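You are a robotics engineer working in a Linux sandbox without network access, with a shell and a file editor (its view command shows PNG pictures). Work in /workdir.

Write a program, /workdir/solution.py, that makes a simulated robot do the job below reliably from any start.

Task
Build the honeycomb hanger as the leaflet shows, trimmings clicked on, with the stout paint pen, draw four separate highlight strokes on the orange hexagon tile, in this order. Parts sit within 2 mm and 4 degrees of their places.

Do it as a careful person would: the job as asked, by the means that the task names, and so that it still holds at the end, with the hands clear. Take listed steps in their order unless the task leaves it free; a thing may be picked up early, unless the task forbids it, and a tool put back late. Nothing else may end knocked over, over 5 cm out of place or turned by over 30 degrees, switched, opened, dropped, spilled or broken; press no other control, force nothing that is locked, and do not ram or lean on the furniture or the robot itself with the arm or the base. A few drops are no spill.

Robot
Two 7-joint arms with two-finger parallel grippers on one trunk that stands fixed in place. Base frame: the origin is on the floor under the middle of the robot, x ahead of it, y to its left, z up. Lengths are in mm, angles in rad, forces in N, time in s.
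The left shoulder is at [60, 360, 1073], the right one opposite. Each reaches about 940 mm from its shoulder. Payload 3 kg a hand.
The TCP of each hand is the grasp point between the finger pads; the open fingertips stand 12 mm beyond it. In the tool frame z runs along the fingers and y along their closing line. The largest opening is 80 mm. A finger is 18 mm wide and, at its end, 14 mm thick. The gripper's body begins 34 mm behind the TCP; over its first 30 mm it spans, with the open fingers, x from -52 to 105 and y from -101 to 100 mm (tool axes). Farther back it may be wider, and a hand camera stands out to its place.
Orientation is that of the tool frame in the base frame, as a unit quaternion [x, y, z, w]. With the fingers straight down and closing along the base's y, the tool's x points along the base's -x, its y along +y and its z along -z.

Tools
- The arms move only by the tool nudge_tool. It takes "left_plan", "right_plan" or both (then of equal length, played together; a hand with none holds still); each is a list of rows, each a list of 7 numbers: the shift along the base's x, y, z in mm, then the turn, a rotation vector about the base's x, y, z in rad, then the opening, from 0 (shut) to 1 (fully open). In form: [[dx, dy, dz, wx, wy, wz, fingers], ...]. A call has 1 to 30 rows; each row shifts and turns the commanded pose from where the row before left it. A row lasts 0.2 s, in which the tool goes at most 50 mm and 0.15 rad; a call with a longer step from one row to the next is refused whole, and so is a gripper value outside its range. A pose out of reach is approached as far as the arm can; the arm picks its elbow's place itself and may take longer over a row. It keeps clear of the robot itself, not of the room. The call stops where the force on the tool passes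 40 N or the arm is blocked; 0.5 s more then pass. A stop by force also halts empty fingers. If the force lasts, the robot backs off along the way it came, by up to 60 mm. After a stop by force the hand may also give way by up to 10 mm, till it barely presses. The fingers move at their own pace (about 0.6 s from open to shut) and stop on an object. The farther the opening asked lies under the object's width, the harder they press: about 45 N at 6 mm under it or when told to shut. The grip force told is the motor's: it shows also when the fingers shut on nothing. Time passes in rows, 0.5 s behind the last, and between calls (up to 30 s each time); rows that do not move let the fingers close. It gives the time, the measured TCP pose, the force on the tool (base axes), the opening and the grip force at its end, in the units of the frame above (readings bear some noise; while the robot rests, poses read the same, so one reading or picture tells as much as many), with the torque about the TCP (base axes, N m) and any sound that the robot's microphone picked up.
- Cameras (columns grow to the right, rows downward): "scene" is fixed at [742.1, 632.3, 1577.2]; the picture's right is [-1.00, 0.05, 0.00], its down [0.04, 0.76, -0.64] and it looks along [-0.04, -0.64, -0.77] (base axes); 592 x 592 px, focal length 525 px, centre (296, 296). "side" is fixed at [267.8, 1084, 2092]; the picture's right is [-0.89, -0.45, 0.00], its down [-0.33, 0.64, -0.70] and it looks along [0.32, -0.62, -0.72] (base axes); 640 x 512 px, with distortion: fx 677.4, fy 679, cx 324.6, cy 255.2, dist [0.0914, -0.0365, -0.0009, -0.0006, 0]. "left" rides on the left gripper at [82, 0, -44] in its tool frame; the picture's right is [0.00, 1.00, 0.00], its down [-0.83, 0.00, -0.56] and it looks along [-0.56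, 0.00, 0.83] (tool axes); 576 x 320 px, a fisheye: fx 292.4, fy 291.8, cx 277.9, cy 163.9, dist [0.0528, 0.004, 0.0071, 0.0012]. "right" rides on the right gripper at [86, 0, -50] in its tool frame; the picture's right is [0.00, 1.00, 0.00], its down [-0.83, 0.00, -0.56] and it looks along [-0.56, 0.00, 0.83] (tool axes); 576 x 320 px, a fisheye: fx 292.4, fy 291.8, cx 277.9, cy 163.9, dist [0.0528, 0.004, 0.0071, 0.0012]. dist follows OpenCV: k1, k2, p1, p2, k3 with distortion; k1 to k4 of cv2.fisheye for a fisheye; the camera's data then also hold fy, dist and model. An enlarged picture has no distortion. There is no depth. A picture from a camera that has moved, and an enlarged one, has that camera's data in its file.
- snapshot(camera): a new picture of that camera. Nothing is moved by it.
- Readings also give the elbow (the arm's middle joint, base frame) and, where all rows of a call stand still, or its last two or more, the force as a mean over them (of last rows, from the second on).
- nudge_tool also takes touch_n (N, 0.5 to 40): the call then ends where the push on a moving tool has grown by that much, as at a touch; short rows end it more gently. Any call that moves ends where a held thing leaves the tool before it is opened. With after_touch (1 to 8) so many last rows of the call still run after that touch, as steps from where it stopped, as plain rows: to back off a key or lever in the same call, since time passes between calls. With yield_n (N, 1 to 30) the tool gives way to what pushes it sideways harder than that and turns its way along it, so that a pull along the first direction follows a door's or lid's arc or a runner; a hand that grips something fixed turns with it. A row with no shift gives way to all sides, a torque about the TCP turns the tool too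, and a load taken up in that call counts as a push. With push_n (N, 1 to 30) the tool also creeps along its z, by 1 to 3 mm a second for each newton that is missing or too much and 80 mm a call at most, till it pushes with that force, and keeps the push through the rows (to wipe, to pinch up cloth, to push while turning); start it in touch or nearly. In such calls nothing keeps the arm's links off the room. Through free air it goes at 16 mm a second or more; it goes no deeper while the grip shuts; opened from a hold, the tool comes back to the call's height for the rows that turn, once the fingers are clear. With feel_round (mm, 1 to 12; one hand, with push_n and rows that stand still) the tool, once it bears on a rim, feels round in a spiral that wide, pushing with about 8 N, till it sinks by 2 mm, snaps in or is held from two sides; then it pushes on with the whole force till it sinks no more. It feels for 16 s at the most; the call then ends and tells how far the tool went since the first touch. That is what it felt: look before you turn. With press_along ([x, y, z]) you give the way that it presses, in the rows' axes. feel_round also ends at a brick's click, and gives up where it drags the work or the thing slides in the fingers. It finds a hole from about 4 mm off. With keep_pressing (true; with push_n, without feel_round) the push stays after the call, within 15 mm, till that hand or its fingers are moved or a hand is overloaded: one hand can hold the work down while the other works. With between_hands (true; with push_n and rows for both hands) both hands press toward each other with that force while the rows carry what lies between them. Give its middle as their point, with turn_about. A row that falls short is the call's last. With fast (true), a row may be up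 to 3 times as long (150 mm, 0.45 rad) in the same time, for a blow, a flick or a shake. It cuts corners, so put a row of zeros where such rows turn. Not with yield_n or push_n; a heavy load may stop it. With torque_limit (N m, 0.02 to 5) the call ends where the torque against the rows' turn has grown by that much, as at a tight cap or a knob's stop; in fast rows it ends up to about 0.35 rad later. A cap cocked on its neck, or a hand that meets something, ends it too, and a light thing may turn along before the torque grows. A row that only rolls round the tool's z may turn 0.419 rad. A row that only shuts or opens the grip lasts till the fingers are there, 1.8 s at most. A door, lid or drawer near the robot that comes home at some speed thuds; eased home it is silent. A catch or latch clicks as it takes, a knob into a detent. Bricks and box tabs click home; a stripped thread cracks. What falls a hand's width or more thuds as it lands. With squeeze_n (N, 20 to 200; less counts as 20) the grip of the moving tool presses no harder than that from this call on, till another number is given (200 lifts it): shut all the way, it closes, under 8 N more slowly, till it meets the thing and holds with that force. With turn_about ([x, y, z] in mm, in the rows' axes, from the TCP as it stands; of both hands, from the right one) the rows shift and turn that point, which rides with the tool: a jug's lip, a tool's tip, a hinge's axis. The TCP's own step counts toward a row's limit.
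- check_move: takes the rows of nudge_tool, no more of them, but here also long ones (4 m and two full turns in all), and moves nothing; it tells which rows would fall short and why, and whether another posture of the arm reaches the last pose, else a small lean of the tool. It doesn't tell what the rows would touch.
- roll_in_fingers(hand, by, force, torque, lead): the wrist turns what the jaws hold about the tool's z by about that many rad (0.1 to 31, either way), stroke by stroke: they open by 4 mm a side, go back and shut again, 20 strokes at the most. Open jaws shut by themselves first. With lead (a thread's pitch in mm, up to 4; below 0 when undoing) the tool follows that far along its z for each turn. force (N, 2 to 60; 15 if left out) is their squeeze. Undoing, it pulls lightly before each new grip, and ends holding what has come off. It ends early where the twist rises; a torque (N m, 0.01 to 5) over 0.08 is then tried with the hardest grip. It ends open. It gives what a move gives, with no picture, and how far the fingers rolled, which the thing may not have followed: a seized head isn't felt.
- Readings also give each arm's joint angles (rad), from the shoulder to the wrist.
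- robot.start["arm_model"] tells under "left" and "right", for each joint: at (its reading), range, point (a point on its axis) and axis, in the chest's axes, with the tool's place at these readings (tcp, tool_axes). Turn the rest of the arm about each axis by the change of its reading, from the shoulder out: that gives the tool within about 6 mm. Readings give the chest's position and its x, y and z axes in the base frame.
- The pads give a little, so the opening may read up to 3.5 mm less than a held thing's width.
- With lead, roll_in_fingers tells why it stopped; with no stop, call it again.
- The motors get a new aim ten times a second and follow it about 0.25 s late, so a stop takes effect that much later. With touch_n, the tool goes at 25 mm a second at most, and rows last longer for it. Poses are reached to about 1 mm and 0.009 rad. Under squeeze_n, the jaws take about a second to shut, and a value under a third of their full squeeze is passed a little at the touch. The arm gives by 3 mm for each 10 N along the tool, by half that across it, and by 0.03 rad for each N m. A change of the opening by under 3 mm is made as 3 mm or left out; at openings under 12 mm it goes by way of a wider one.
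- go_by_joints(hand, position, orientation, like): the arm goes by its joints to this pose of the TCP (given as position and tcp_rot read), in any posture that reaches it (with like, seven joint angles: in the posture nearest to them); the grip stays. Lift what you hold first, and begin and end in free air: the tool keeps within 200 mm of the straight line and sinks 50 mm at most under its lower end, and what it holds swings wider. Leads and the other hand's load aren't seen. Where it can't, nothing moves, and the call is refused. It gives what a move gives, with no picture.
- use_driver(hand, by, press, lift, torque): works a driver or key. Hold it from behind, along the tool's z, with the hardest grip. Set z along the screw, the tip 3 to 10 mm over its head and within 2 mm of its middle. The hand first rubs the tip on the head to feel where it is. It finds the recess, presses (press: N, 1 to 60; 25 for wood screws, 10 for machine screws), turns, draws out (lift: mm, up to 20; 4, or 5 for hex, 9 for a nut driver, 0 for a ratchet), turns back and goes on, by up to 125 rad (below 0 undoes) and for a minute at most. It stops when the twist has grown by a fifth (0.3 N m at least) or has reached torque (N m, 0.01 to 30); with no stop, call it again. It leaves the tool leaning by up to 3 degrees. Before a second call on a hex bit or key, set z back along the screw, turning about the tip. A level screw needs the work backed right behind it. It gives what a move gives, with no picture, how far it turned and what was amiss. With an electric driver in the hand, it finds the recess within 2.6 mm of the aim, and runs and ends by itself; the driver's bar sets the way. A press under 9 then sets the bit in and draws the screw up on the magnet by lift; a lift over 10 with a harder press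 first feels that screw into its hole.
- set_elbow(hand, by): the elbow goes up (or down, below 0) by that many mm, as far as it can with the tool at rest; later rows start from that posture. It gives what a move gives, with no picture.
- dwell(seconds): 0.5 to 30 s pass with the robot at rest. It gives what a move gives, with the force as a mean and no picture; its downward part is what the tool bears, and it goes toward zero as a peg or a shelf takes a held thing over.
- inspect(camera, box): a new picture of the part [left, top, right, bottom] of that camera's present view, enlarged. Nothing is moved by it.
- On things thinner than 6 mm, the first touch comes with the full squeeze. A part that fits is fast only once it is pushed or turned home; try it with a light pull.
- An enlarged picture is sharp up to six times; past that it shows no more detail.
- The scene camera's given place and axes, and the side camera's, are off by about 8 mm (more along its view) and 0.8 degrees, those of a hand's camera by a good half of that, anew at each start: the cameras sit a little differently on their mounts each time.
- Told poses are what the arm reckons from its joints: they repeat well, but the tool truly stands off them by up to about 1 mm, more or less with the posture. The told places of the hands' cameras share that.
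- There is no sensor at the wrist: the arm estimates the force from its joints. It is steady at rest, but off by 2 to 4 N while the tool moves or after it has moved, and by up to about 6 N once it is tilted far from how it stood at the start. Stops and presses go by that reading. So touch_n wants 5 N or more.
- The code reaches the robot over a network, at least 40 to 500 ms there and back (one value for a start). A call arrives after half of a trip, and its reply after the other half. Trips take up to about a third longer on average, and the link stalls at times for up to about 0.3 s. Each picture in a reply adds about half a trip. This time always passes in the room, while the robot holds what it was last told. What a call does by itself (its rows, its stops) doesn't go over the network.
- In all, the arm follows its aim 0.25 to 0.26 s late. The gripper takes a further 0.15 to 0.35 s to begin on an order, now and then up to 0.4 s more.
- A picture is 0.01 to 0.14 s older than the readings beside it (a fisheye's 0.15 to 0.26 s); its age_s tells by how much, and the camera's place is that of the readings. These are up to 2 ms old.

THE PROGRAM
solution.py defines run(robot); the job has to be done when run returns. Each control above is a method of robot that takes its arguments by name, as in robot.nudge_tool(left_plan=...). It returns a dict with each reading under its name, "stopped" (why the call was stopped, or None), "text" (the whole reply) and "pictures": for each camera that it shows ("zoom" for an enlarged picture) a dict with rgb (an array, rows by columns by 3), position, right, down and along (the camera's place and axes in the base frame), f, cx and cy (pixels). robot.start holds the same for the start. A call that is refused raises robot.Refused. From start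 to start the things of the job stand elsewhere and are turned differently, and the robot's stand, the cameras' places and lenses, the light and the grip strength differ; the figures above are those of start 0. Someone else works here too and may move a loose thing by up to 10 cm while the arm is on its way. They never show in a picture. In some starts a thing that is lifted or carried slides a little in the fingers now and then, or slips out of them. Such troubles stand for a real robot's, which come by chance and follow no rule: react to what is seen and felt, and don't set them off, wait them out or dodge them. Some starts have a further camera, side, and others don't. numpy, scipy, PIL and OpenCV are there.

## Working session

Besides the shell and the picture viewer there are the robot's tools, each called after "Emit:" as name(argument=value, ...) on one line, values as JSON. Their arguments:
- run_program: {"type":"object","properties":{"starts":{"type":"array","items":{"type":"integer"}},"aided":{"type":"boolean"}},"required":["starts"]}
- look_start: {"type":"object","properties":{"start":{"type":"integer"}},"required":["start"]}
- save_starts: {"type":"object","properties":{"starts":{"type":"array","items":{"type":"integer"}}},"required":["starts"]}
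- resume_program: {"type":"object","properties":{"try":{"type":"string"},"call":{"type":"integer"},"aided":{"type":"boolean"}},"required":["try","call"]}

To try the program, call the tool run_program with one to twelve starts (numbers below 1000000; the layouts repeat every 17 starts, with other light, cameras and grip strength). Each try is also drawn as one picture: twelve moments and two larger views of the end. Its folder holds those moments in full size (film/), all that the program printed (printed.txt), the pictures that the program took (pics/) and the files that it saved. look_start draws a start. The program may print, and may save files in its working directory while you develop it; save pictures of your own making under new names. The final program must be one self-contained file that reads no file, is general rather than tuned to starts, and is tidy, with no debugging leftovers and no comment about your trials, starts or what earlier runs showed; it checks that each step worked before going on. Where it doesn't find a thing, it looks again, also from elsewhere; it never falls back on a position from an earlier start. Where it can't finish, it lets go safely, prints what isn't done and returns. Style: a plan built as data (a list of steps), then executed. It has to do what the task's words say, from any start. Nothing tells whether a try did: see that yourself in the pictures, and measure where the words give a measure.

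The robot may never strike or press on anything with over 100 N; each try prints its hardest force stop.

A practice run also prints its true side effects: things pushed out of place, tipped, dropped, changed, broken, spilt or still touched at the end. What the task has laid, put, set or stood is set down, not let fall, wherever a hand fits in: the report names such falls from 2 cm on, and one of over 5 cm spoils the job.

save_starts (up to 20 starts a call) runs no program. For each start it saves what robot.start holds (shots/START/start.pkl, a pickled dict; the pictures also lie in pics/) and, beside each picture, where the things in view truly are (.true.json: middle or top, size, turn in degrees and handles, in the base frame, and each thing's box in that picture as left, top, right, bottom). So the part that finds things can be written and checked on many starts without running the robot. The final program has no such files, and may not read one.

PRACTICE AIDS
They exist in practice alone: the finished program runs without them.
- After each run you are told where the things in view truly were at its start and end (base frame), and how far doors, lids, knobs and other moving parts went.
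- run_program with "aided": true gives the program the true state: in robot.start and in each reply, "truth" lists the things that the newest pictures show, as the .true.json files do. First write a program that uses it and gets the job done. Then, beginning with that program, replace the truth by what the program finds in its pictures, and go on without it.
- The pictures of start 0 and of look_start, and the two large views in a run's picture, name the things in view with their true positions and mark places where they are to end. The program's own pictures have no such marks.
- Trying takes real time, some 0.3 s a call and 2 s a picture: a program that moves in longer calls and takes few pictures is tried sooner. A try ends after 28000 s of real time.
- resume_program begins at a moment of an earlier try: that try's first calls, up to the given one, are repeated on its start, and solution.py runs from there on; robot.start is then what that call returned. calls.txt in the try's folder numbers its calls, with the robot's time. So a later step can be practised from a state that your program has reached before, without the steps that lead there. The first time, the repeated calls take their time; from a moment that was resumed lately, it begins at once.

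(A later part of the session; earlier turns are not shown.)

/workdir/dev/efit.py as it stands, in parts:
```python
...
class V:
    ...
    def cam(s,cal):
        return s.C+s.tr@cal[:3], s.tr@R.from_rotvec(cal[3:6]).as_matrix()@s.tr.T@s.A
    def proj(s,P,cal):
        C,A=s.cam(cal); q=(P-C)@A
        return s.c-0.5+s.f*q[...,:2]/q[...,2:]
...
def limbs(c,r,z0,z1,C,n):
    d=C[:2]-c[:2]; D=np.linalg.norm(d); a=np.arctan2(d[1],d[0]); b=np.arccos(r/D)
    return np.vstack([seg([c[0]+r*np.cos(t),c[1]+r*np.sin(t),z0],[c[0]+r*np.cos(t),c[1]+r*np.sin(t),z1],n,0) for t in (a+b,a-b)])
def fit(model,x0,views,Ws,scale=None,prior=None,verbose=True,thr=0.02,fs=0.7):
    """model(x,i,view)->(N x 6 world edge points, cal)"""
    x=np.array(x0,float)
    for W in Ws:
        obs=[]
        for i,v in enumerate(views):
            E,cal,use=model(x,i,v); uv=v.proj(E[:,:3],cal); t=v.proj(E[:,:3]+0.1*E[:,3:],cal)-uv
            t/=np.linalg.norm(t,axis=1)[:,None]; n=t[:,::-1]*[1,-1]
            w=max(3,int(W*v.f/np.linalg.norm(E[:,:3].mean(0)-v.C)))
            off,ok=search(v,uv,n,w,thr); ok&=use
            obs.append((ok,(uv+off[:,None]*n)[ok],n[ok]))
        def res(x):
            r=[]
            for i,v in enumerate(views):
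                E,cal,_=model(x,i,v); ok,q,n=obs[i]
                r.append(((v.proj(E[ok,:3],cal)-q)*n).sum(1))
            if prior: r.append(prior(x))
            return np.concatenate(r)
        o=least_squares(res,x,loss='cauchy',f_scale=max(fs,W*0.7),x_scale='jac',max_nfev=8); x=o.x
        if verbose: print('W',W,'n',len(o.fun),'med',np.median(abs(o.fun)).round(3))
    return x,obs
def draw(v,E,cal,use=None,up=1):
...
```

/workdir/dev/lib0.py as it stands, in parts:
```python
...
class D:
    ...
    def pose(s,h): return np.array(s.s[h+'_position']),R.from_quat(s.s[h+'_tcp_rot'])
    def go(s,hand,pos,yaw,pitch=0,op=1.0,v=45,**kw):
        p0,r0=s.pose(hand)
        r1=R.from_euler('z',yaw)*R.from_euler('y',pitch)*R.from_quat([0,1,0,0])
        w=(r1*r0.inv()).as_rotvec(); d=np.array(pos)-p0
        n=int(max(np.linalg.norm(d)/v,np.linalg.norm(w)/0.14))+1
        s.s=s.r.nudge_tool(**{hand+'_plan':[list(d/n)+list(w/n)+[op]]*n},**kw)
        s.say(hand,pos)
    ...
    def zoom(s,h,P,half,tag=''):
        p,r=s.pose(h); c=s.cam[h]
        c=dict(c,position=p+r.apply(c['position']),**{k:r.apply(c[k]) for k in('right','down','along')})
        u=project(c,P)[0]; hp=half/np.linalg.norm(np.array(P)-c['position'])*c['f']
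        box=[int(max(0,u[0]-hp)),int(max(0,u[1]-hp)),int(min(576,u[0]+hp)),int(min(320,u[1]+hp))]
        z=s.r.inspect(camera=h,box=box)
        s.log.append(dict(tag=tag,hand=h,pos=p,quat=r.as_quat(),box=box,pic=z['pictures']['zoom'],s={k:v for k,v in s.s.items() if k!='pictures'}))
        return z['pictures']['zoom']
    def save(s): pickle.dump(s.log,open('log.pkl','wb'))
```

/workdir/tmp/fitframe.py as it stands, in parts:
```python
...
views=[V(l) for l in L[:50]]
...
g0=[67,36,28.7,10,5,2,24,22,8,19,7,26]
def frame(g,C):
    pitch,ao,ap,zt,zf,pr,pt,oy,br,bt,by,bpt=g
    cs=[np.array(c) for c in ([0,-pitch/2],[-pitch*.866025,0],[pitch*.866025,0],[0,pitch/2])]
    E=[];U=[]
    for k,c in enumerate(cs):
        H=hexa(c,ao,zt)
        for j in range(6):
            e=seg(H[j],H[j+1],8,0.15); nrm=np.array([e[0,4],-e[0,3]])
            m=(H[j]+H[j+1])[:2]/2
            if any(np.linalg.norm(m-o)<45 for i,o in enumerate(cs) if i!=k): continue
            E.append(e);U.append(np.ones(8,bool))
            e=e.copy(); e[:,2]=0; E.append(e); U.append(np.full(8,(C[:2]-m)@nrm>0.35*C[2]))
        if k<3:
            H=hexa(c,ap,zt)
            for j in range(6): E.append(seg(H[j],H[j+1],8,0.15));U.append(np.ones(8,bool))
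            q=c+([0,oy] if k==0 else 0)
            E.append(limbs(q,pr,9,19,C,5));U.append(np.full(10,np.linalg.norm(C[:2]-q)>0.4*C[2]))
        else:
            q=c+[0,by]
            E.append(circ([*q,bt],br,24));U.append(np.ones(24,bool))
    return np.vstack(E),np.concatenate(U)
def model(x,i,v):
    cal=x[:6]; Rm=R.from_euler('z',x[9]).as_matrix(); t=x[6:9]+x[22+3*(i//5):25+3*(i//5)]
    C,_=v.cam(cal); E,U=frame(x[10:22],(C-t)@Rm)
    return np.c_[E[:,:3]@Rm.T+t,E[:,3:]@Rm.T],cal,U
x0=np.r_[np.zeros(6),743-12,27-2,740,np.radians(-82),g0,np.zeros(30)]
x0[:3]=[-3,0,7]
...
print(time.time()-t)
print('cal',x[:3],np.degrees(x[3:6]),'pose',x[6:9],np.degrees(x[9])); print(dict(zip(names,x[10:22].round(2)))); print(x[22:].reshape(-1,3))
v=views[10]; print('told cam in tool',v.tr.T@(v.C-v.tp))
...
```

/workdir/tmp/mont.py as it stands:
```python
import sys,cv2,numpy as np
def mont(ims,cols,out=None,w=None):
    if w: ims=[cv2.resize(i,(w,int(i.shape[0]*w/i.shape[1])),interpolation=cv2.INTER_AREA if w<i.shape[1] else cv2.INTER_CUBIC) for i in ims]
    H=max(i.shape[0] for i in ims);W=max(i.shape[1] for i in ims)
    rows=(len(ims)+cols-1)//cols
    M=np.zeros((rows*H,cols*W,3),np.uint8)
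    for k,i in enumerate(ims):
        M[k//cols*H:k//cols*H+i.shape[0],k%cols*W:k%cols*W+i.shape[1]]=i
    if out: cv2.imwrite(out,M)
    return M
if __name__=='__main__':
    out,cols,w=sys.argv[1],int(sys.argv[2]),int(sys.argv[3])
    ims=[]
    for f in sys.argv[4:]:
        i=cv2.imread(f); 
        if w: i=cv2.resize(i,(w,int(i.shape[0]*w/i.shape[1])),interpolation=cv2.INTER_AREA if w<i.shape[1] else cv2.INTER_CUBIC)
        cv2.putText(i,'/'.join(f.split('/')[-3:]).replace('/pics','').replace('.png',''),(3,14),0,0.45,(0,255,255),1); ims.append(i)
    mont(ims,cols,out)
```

View /workdir/tmp/a.png

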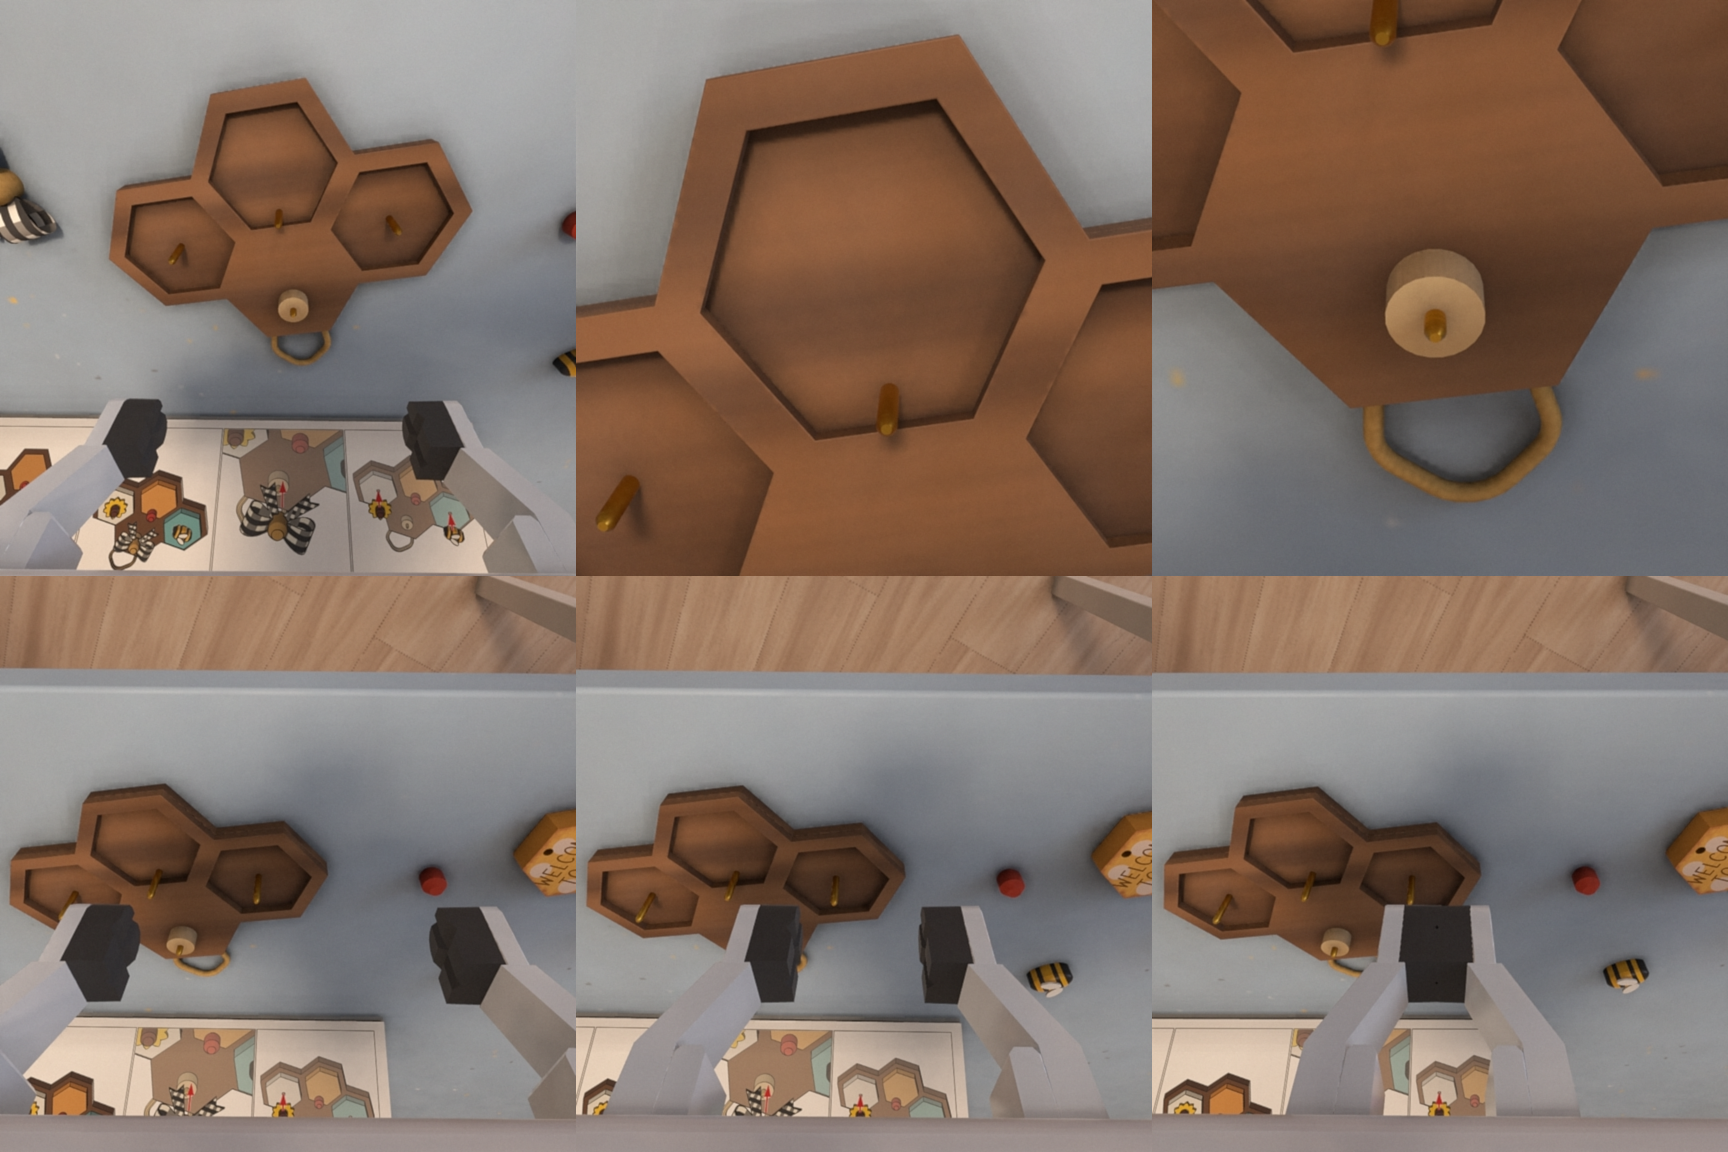

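```bash
cd /workdir; python3 - <<'E'
s=open('tmp/fitframe.py').read()
s=s.replace("<45 for","<0.6*pitch for")
a=s.index("x0=np.r_"); b=s.index("print('cal'")
s=s[:a]+'''x0=np.r_[np.zeros(6),743-12,27,740,np.radians(-82),g0,np.zeros(30)]
x0[:3]=[0,0,-5]
def m1(y,i,v): return model(np.r_[y,x0[10:]],0,v)
y,obs=fit(m1,x0[:10],views[::5],[6,5,4,3,2,1],prior=lambda y:(y-x0[:10])*[.1,.1,.1,30,30,30,0,0,1,0])
print(y)
x0[:10]=y
pr=lambda x:np.r_[x[22:]*3,(x[10:22]-g0)*0.01]
x,obs=fit(model,x0,views,[2.5,2,1,0.7,0.5],prior=pr)
'''+s[b:]
open('tmp/fitframe.py','w').write(s)
E
time python3 tmp/fitframe.py
```

```text
W 6 n 2700 med 3.371
W 5 n 2799 med 2.207
W 4 n 2806 med 1.865
W 3 n 2652 med 1.477
W 2 n 2117 med 0.921
W 1 n 2270 med 0.834
[  4.01   0.1   -5.79  -0.     0.01  -0.   726.    25.24 743.34  -1.43]
W 2.5 n 7061 med 0.518
W 2 n 7323 med 0.45
W 1 n 7419 med 0.336
W 0.7 n 7436 med 0.31
W 0.5 n 7439 med 0.308
cal [ 6.48  1.19 -5.95] [ 0.31  0.25 -0.33] pose [725.19  24.92 741.57] -81.51482001547579
{'pitch': np.float64(67.84), 'outer': np.float64(36.29), 'pocket': np.float64(28.1), 'top': np.float64(10.64), 'floor': np.float64(5.0), 'pegr': np.float64(1.91), 'pegtop': np.float64(24.0), 'oy': np.float64(17.83), 'bossr': np.float64(8.99), 'bosstop': np.float64(19.97), 'bossy': np.float64(9.87), 'bpegtop': np.float64(26.0)}
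[[ 0.05 -0.27 -0.24]
 [-0.02  0.18 -0.02]
 [-0.12 -0.02  0.12]
 [-0.09  0.1   0.11]
 [ 0.08  0.08  0.34]
 [ 0.07  0.04 -0.1 ]
 [-0.02 -0.07  0.06]
 [ 0.05 -0.03  0.47]
 [-0.18 -0.13 -0.38]
 [ 0.12  0.02 -0.2 ]]
told cam in tool [ 85.61   0.36 -50.72]
real	2m39.311s
user	2m44.802s
sys	0m0.460s
```

View /workdir/tmp/a.png

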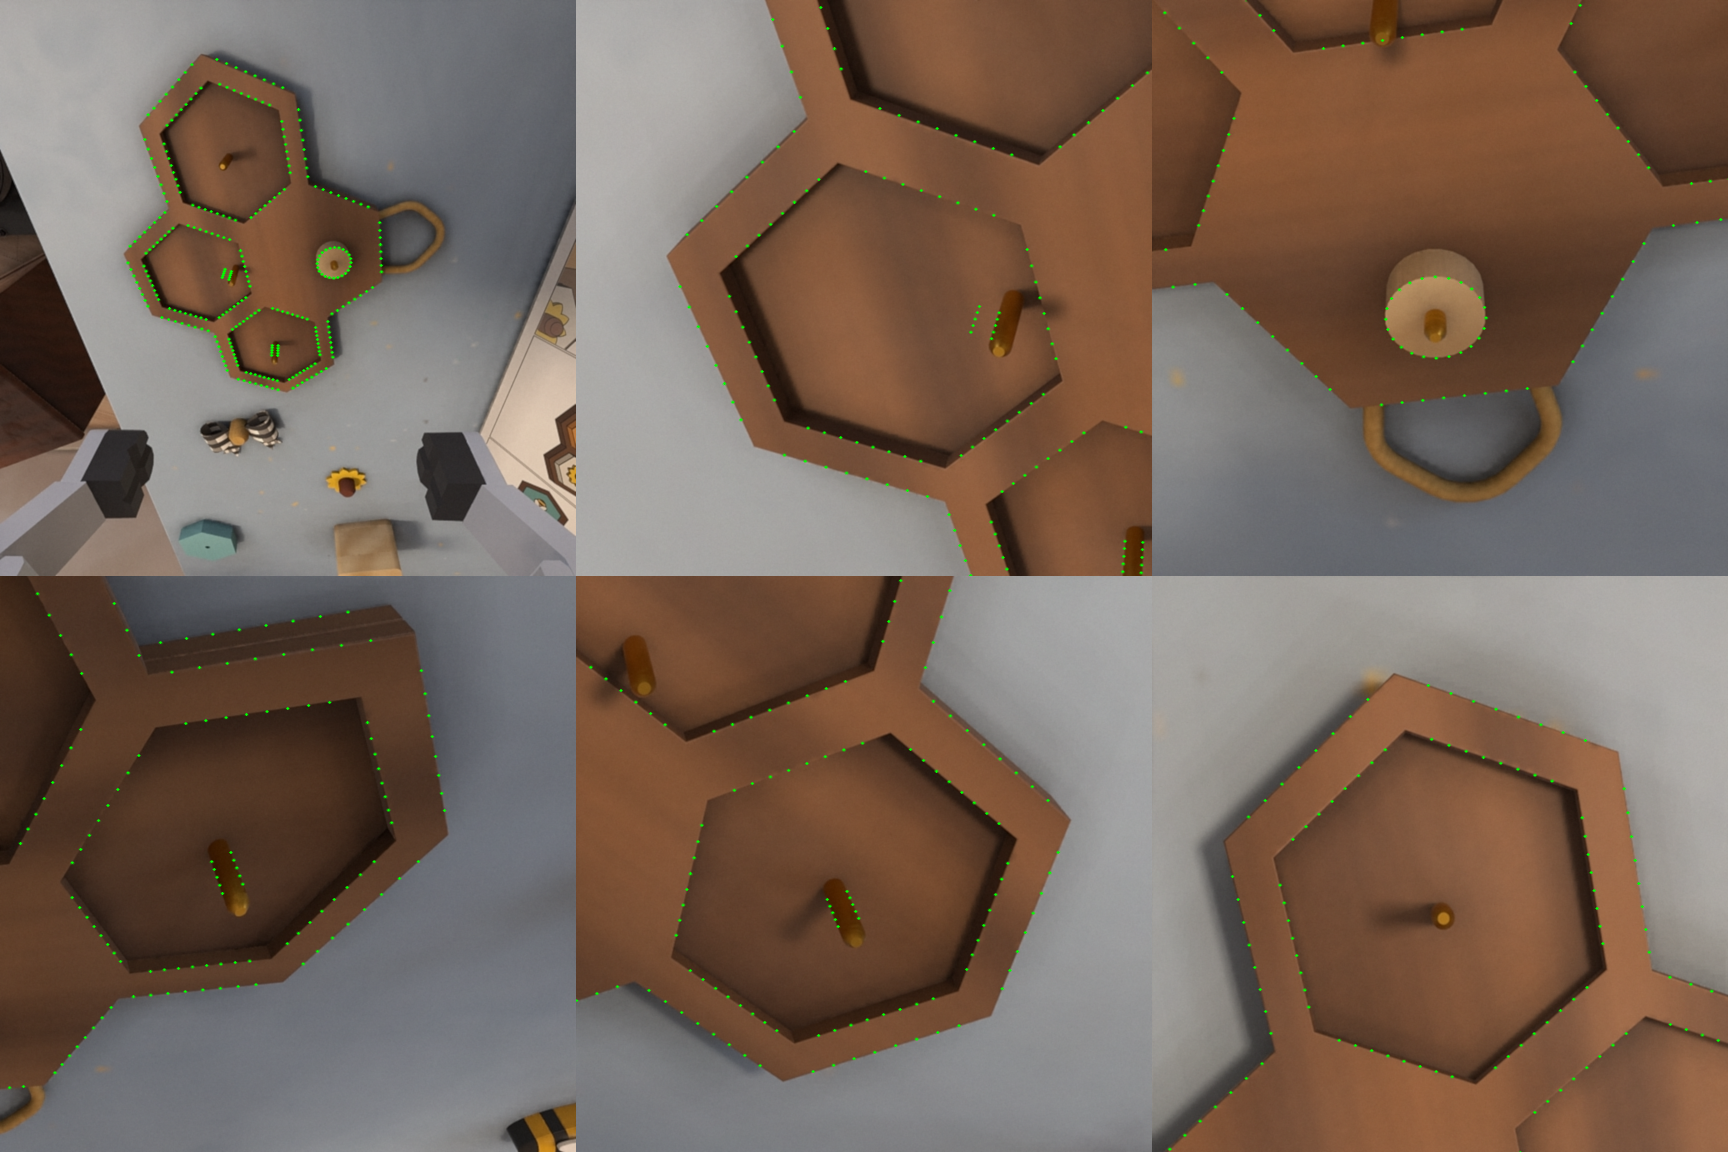

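```bash
cd /workdir; python3 - <<'E'
s=open('dev/efit.py').read()
a=s.index("        o=least_squares"); b=s.index("    return x,obs")
s=s[:a]+'''        r=res(x); J=np.stack([(res(x+1e-4*e)-r)/1e-4 for e in np.eye(len(x))],1)
        npri=len(prior(x)) if prior else 0
        for it in range(8):
            wt=1/(1+(r/max(fs,W*0.7))**2)
            if npri: wt[-npri:]=1
            x=x-np.linalg.solve(J.T@(J*wt[:,None])+1e-9*np.eye(len(x)),J.T@(wt*r)); r=res(x)
        if verbose: print('W',W,'n',len(r),'med',np.median(abs(r)).round(3))
'''+s[b:]
open('dev/efit.py','w').write(s)
s=open('tmp/fitframe.py').read()
s=s.replace("def model(x,i,v):","import functools\n@functools.lru_cache(4000)\ndef fr(g,C): return frame(g,np.array(C))\nxx=pickle.load(open('tmp/x1.pkl','rb'))\nfor v in views: v.Cl=tuple((v.cam(xx[:6])[0]-xx[6:9])@R.from_euler('z',xx[9]).as_matrix())\ndef model(x,i,v):")
s=s.replace("C,_=v.cam(cal); E,U=frame(x[10:22],(C-t)@Rm)","E,U=fr(tuple(x[10:22]),v.Cl)")
a=s.index("x0=np.r_"); b=s.index("print('cal'")
s=s[:a]+'''x0=xx.copy(); x0[8]=740.3; g0=[68,36.4,28.5,12,6,2,26,21.7,9,21,10,26]; x0[10:22]=g0
pr=lambda x:np.r_[x[22:]*3,(x[10:22]-g0)*0.01]
x,obs=fit(model,x0,views,[1.5,1,1,0.7,0.5,0.5],prior=pr,fs=0.5)
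'''+s[b:].replace("x1.pkl","x2.pkl")
s=s.replace("E.append(limbs(q,pr,9,19,C,5))","E.append(limbs(q,pr,10,21,C,5))")
open('tmp/fitframe.py','w').write(s)
E
time python3 tmp/fitframe.py
```

```text
W 1.5 n 7373 med 0.338
W 1 n 7484 med 0.304
W 1 n 7484 med 0.305
W 0.7 n 7505 med 0.299
W 0.5 n 7508 med 0.298
W 0.5 n 7508 med 0.299
cal [ 6.64  1.18 -6.01] [ 0.31  0.24 -0.33] pose [725.16  24.9  741.35] -81.52293501198446
{'pitch': np.float64(67.94), 'outer': np.float64(36.34), 'pocket': np.float64(28.14), 'top': np.float64(10.68), 'floor': np.float64(6.0), 'pegr': np.float64(1.93), 'pegtop': np.float64(26.0), 'oy': np.float64(22.06), 'bossr': np.float64(9.0), 'bosstop': np.float64(20.02), 'bossy': np.float64(9.88), 'bpegtop': np.float64(26.0)}
[[ 0.06 -0.25 -0.25]
 [-0.02  0.19 -0.13]
 [-0.13 -0.02  0.14]
 [-0.09  0.1   0.14]
 [ 0.08  0.08  0.3 ]
 [ 0.08  0.03 -0.08]
 [ 0.   -0.07  0.04]
 [ 0.06 -0.01  0.42]
 [-0.18 -0.1  -0.37]
 [ 0.14  0.06 -0.21]]
told cam in tool [ 85.61   0.36 -50.72]
real	0m14.741s
user	0m18.048s
sys	0m0.766s
```

```bash
cd /workdir; cat dev/lib0.py > solution.py; cat >> solution.py <<'E'
def run(robot):
    d=D(robot); T=d.T
    d.say=lambda *a:None
    f=T['honeycomb frame']; a=np.radians(-81.52); M=R.from_euler('z',a); o=np.array([725.16,24.9,740])
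    d.go('right',[450,-400,1050],0)
    for n,half in (('orange hexagon tile',48),('white hexagon tile',48),('red bead',24),('resin bee',26)):
        c=np.array(T[n]['centre'])
        d.go('left',[c[0],c[1],880],0)
        for yaw,dx,h in ((0,0,70),(-1.5,-20,50),(-3.0,60,90),(1.2,-30,40)):
            d.go('left',c+[dx*np.cos(yaw),dx*np.sin(yaw),h],yaw)
            d.zoom('left',c,half,n)
            if yaw==-3: d.go('left',c+[0,0,h],-1)
    d.go('left',[500,400,1000],0)
    d.go('right',[700,-20,950],0)
    for yaw,h,pitch in ((1.6,130,0),(0,110,0),(0,100,-0.4),(-1.5,130,0),(-1.5,150,0.3),(0.7,200,0)):
        d.go('right',o+[0,0,h],yaw,pitch)
        d.zoom('right',o,125,'frame')
    for n,half,vs in (('gingham bow',40,((0,0,70),(1.5,-20,50),(3.0,60,90),(1.5,0,90),(-1.2,-30,40),(0.3,-40,30))),('small sunflower',28,((0,0,70),(0,60,150),(-0.7,-20,50),(0.3,-40,30)))):
        c=np.array(T[n]['centre'])
        d.go('right',[c[0],c[1],960],0)
        for yaw,dx,h in vs:
            d.go('right',c+[dx*np.cos(yaw),dx*np.sin(yaw),h+(110 if n=='small sunflower' else 0)],yaw)
            d.zoom('right',c,half,n)
    c=np.array(T['stout paint pen']['centre'])
    d.go('right',[700,-250,960],0)
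    for yaw,dx,h in ((0,-80,100),(0,0,120),(-1.2,-60,100),(1.2,-40,110),(0,30,130)):
        d.go('right',c+[dx*np.cos(yaw),dx*np.sin(yaw),h],yaw)
        d.zoom('right',c,85,'pen')
    d.go('right',[450,-400,1050],0)
    d.save()
    del d.say
    w=o+M.apply([0,-66.25,19])
    d.go('left',w+[0,0,80],a,op=0.25)
    d.go('left',w+[0,0,20],a,op=0.25)
    d.go('left',w,a,op=0.25,v=5,touch_n=8)
    d.go('left',w,a,op=0,squeeze_n=40)
    d.zoom('left',w,60)
    d.go('left',w+[-60,0,0],a,op=0,v=10)
    d.go('left',w+[-75,60,0],a-0.7,op=0,v=10)
    d.zoom('left',d.pose('left')[0],60)
    d.go('left',d.pose('left')[0],a-0.7,op=0.25,v=10)
    d.go('left',d.pose('left')[0]+[0,0,100],a-0.7,op=0.25,v=20)
    print(d.s['text'])
E
```

```text
(no output)
```

Emit:
run_program(starts=[1], aided=true)

```text
start 1: the program ran to its end; ended at 154 s after 99 calls; force stops 0; side effects: none; picture: runs/006_start1/film.png
truly, at the start (base frame, mm): honeycomb frame middle [743.0, 27.0, 753.0], turned -82.0 degrees; teal hexagon tile middle [648.0, -302.0, 747.0], turned 93.0 degrees; orange hexagon tile middle [692.0, 266.0, 747.0], turned 164.0 degrees; white hexagon tile middle [761.0, 362.0, 747.0], turned 64.0 degrees; red bead middle [718.0, 190.0, 747.0], turned -65.0 degrees; small sunflower middle [790.0, -200.0, 747.0], turned 29.0 degrees; gingham bow middle [702.0, -134.0, 748.0], turned 16.0 degrees; resin bee middle [823.0, 241.0, 747.0], turned 120.0 degrees; stout paint pen middle [816.0, -307.0, 811.0], turned -78.0 degrees; pen stand middle [816.0, -308.0, 763.0], turned -78.0 degrees
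truly, at the end (base frame, mm): honeycomb frame middle [658.0, 30.0, 753.0], turned -121.0 degrees; teal hexagon tile middle [648.0, -302.0, 747.0], turned 93.0 degrees; orange hexagon tile middle [692.0, 266.0, 747.0], turned 164.0 degrees; white hexagon tile middle [761.0, 362.0, 747.0], turned 64.0 degrees; red bead middle [797.0, 147.0, 747.0], turned -55.0 degrees; small sunflower middle [790.0, -200.0, 747.0], turned 29.0 degrees; gingham bow middle [702.0, -134.0, 748.0], turned 16.0 degrees; resin bee middle [823.0, 241.0, 747.0], turned 120.0 degrees; stout paint pen middle [816.0, -307.0, 811.0], turned -78.0 degrees; leaflet middle [990.0, -26.0, 873.0], turned -90.0 degrees
left [659.6  15.1 839. ] [659.9, 14.2, 840.1] [0.653, 0.757, 0.001, 0.0] F [0.6, -1.3, -1.0] gap 20.2 0.1 None
left [659.6  15.1 779. ] [659.5, 15.0, 778.3] [0.652, 0.758, 0.001, 0.001] F [0.4, 0.1, 0.0] gap 20.2 0.0 None
left [659.6  15.1 759. ] [660.0, 15.3, 759.3] [0.652, 0.758, 0.001, 0.001] F [0.1, 0.6, 2.3] gap 20.2 0.0 None
left [659.6  15.1 759. ] [659.5, 15.6, 759.1] [0.654, 0.756, 0.001, -0.001] F [-0.6, 0.1, 1.7] gap 7.6 32.2 None
left [599.6  15.1 759. ] [598.6, 14.9, 758.8] [0.655, 0.756, 0.002, -0.001] F [0.2, 1.0, -0.7] gap 7.6 31.7 None
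left [584.6  75.1 759. ] [585.3, 74.8, 759.0] [0.872, 0.49, -0.002, 0.001] F [0.3, -1.3, 0.5] gap 7.6 32.6 None
left [585.3  74.8 759. ] [585.3, 74.8, 758.9] [0.873, 0.487, -0.002, 0.001] F [-0.2, 0.9, -1.6] gap 19.4 0.1 None
left [585.3  74.8 858.9] [585.4, 75.7, 858.9] [0.873, 0.487, 0.001, -0.004] F [0.1, -1.5, -2.6] gap 19.4 0.1 None
t: 154.2
left_position: [585.4, 75.7, 858.9]
left_tcp_rot: [0.873, 0.487, 0.001, -0.004]
left_force: [0.1, -1.5, -2.6]
left_wrist_torque: [0.19, -0.08, 0.0]
left_finger_gap: 19.4
left_grip_force: 0.1
left_joint angles: [0.115, 0.487, 0.387, 2.032, -0.293, 0.682, -1.429]
left_elbow: [270.1, 304.0, 1317.1]
right_position: [451.9, -399.8, 1050.6]
right_tcp_rot: [0.001, 1.0, 0.0, -0.002]
right_force: [-0.3, 1.0, 0.8]
right_wrist_torque: [-0.07, -0.09, 0.0]
right_finger_gap: 79.9
right_grip_force: 0.1
right_joint angles: [-0.037, -0.449, -0.063, 2.583, -0.031, 1.011, -0.073]
right_elbow: [-2.9, -363.0, 1393.2]
left joints allow a turn about the tool's z of: [2.618, -4.363]
chest position: [-0.0, 0.1, 1073.1]
chest axes: [[1.0, 0.0, -0.0001], [0.0, 1.0, 0.0], [0.0001, 0.0, 1.0]]
```

```bash
cd /workdir; python3 - <<'E'
import cv2,sys,pickle
sys.path.insert(0,'tmp')
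from mont import mont
L=pickle.load(open('runs/006_start1/log.pkl','rb'))
print([(i,l['tag'][:6]) for i,l in enumerate(L)])
ims=[l['pic']['rgb'][...,::-1] for l in L]
mont([ims[i] for i in (22,23,24,26,27,29,32,34,36)],3,'tmp/a.png')
mont([ims[i] for i in (8,9,10,11,12,13,14,15)],4,'tmp/b.png',w=400)
E
```

```text
[(0, 'orange'), (1, 'orange'), (2, 'orange'), (3, 'orange'), (4, 'white '), (5, 'white '), (6, 'white '), (7, 'white '), (8, 'red be'), (9, 'red be'), (10, 'red be'), (11, 'red be'), (12, 'resin '), (13, 'resin '), (14, 'resin '), (15, 'resin '), (16, 'frame'), (17, 'frame'), (18, 'frame'), (19, 'frame'), (20, 'frame'), (21, 'frame'), (22, 'gingha'), (23, 'gingha'), (24, 'gingha'), (25, 'gingha'), (26, 'gingha'), (27, 'gingha'), (28, 'small '), (29, 'small '), (30, 'small '), (31, 'small '), (32, 'pen'), (33, 'pen'), (34, 'pen'), (35, 'pen'), (36, 'pen')]
```

View /workdir/tmp/a.png

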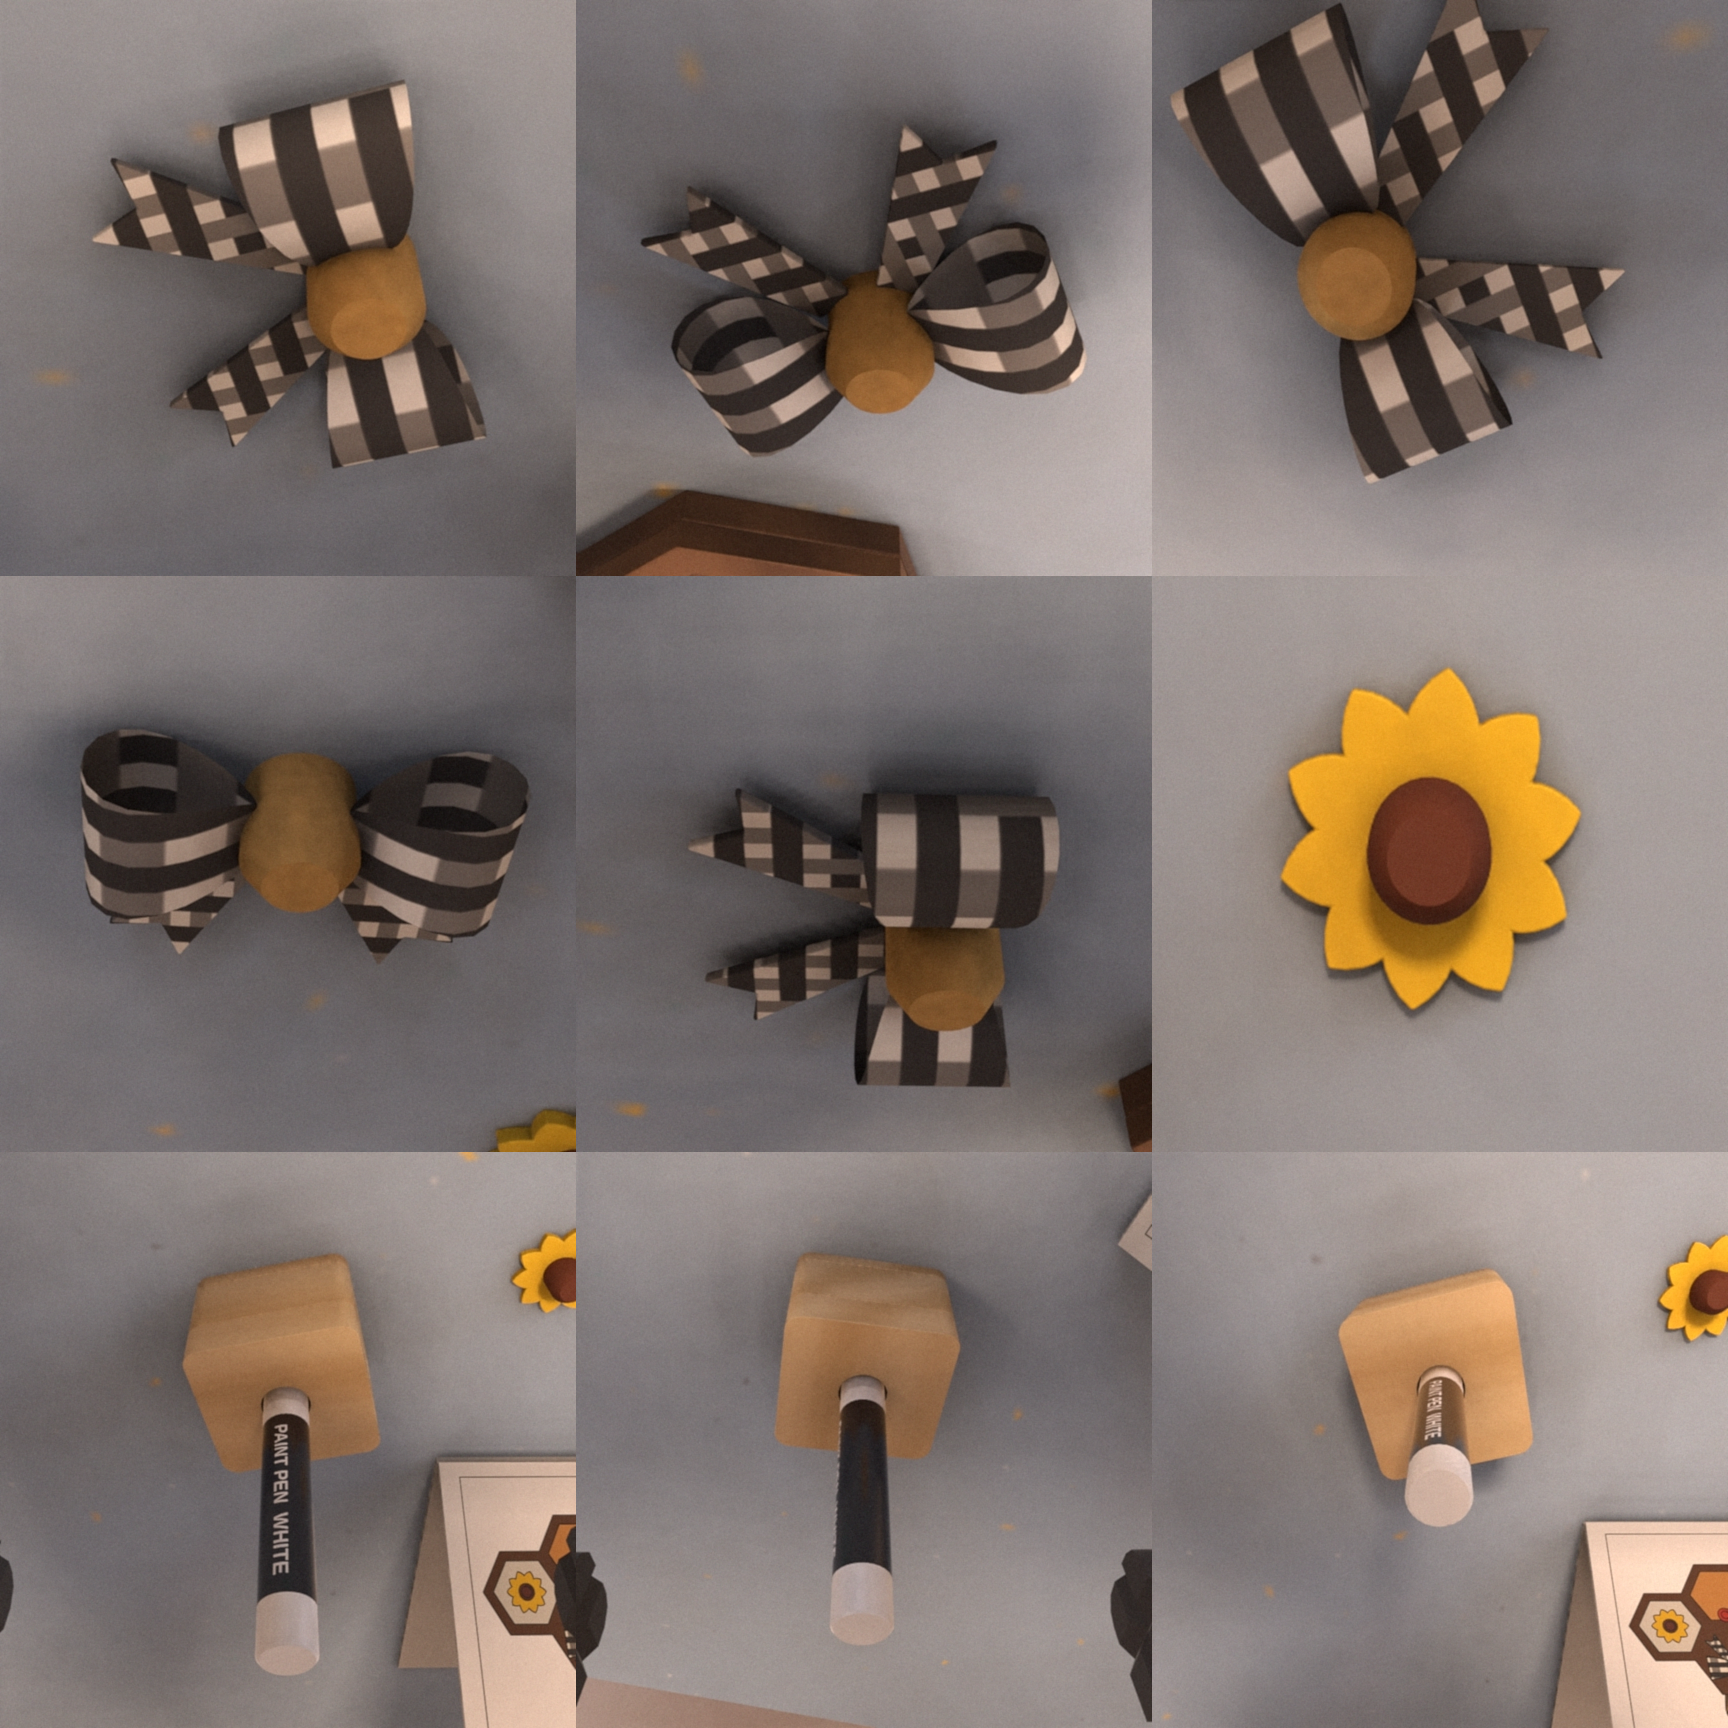

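View /workdir/tmp/b.png

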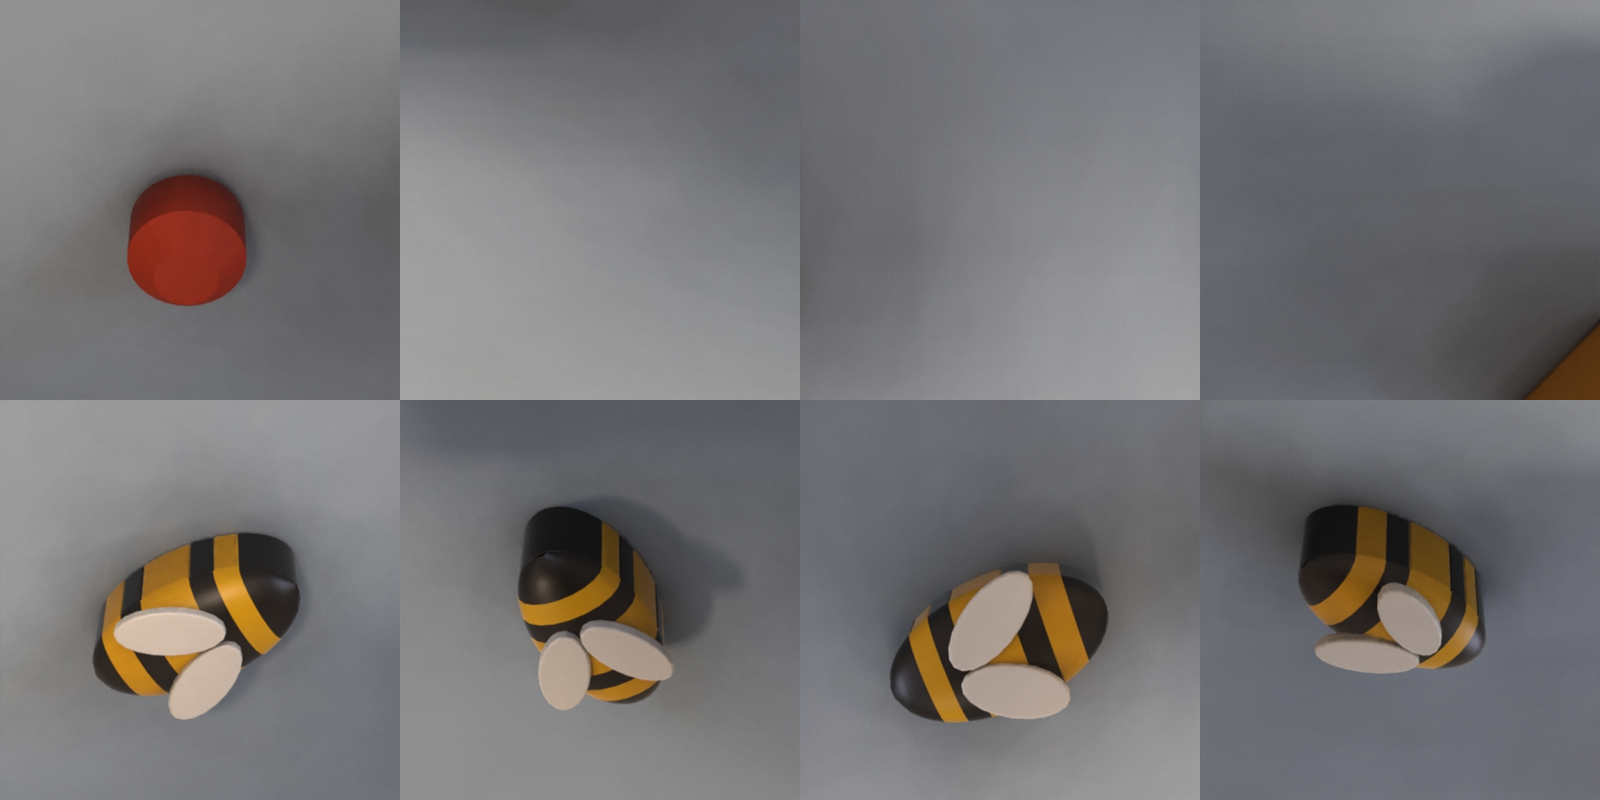

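```bash
cd /workdir; cat > tmp/parts0.py <<'E'
import sys; sys.path.insert(0,'dev'); sys.path.insert(0,'tmp')
from efit import *
from mont import mont
np.set_printoptions(precision=2,suppress=True,linewidth=200)
src=open('tmp/fitframe.py').read(); exec(src[src.index("def frame("):src.index("import functools")])
L=pickle.load(open('runs/006_start1/log.pkl','rb'))
x2=pickle.load(open('tmp/x2.pkl','rb')); calL=x2[:6]
views=[V(l) for l in L[16:22]]
for v in views: v.E=frame(x2[10:22],(v.C-x2[6:9])@R.from_euler('z',x2[9]).as_matrix())
def m(x,i,v):
    Rm=R.from_euler('z',x[9]).as_matrix(); E,U=v.E
    return np.c_[E[:,:3]@Rm.T+x[6:9],E[:,3:]@Rm.T],x[:6],U
x0=np.r_[np.zeros(6),x2[6:10]]
x,_=fit(m,x0,views,[7,6,5,4,3,2,2,1,1],prior=lambda y:(y-x0)*[.1,.1,.1,30,30,30,0,0,0.1,0])
print(x[:3],np.degrees(x[3:6]),x[6:9],np.degrees(x[9])); v=views[0]; print('told',v.tr.T@(v.C-v.tp))
calR=x[:6]
pickle.dump((calL,calR),open('tmp/cal1.pkl','wb'))
def rect(v,cal,c,yaw,z,half,n=560):
    g=np.linspace(-half,half,n); X,Y=np.meshgrid(g,-g); a=np.radians(yaw)
    P=np.stack([c[0]+X*np.cos(a)-Y*np.sin(a),c[1]+X*np.sin(a)+Y*np.cos(a),np.full_like(X,z)],-1)
    uv=v.proj(P,cal).astype(np.float32); im=cv2.remap(v.rgb[...,::-1],uv[...,0],uv[...,1],cv2.INTER_CUBIC).copy()
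    for t in range(-int(half/5)*5,int(half)+1,5):
        for u in range(-int(half/5)*5,int(half)+1,5):
            cv2.circle(im,(int((t+half)/2/half*(n-1)),int((half-u)/2/half*(n-1))),3 if t==0 or u==0 else 1,(0,255,0),-1)
    return im
mont([rect(V(L[14]),calL,[823.5,241],120,755,20),rect(V(L[24]),calR,[702,-134],16,754,40),rect(V(L[29]),calR,[790,-200],29,743.5,22)],3,'tmp/a.png')
for i in (14,24,29): v=V(L[i]); print(v.cam(calL if i<16 else calR)[0])
E
python3 tmp/parts0.py
```

```text
W 7 n 1825 med 0.586
W 6 n 1823 med 0.442
W 5 n 1823 med 0.422
W 4 n 1822 med 0.404
W 3 n 1820 med 0.394
W 2 n 1811 med 0.376
W 2 n 1809 med 0.376
W 1 n 1809 med 0.348
W 1 n 1809 med 0.346
[-2.2  -0.52  4.72] [-0.57  0.23 -0.17] [725.31  25.58 740.65] -81.63530194793984
told [ 85.88  -0.34 -50.39]
[856.56 244.65 892.99]
[ 727.41 -136.19  885.17]
[ 756.01 -200.02 1039.69]
```

View /workdir/tmp/a.png

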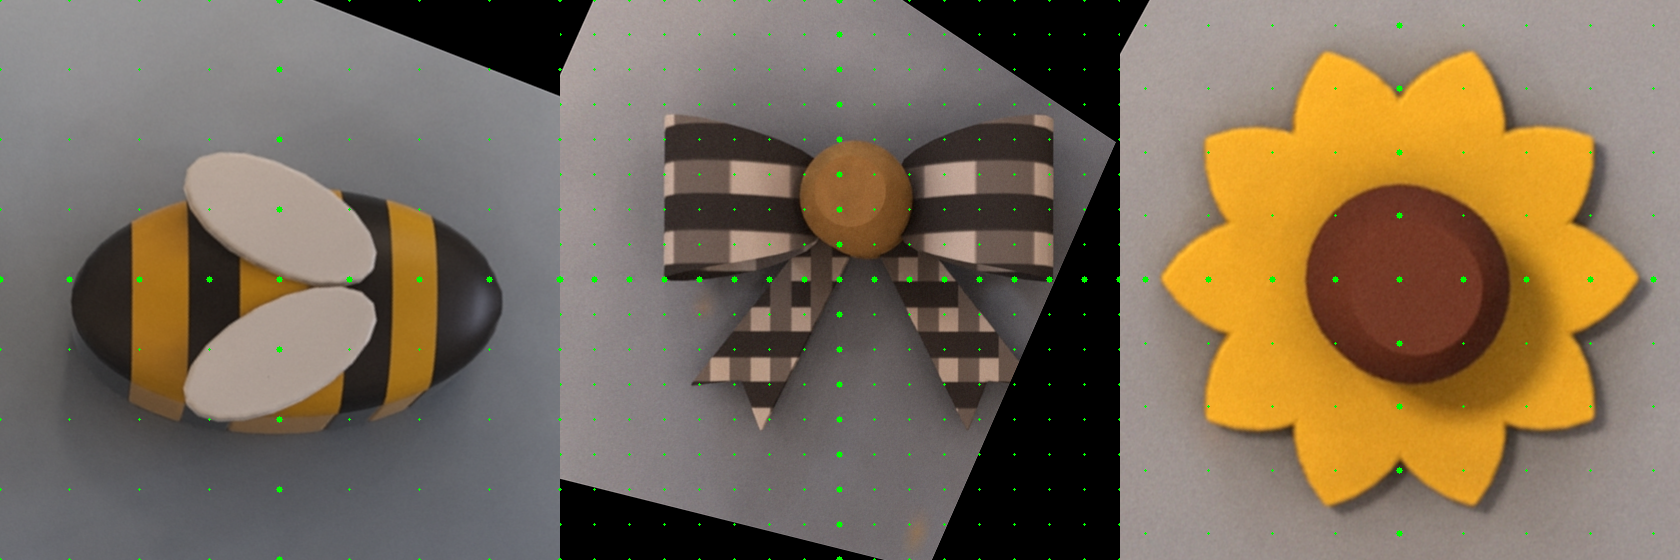

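```bash
cd /workdir; cat dev/lib0.py > solution.py; cat >> solution.py <<'E'
def run(robot):
    d=D(robot); T=d.T
    d.go('left',[660,60,850],0)
    def n(rows,**kw):
        p0,r0=d.pose('left'); t0=d.s['t']
        d.s=robot.nudge_tool(left_plan=rows,**kw); p,r=d.pose('left')
        print(np.round(np.sum(rows,0)[:6],3).tolist(),len(rows),list(kw),'->',(p-p0).round(1),p,(r*R.from_quat([0,1,0,0]).inv()).as_rotvec().round(3),round(d.s['t']-t0,1))
    Z=[0,0,0,0,0,0,1]
    for i in range(3): n([Z])
    n([Z]*4)
    for i in range(5): n([[0.3,0,0,0,0,0,1]])
    for i in range(5): n([[0,-0.3,0,0,0,0,1],Z,Z])
    for i in range(4): n([[0,0,-1,0,0,0,1]])
    for i in range(3): n([[0,0,-1,0,0,0,1]]*5)
    for i in range(3): n([[0,0,-1,0,0,0,1]]*5,touch_n=6)
    for i in range(3): n([[0,0,5,0,0,0,1]]*2+[Z]*3)
    for i in range(3): n([[0,0,0,0,0,0.01,1]])
    for i in range(3):
        d.s=robot.dwell(seconds=1); print(d.pose('left')[0])
    for x in (100,200,260,300):
        r=robot.check_move(left_plan=[[x-60,0,-80,0,-0.3,0,1]]); print(x,{k:v for k,v in r.items() if k not in('truth',)})
E
```

```text
(no output)
```

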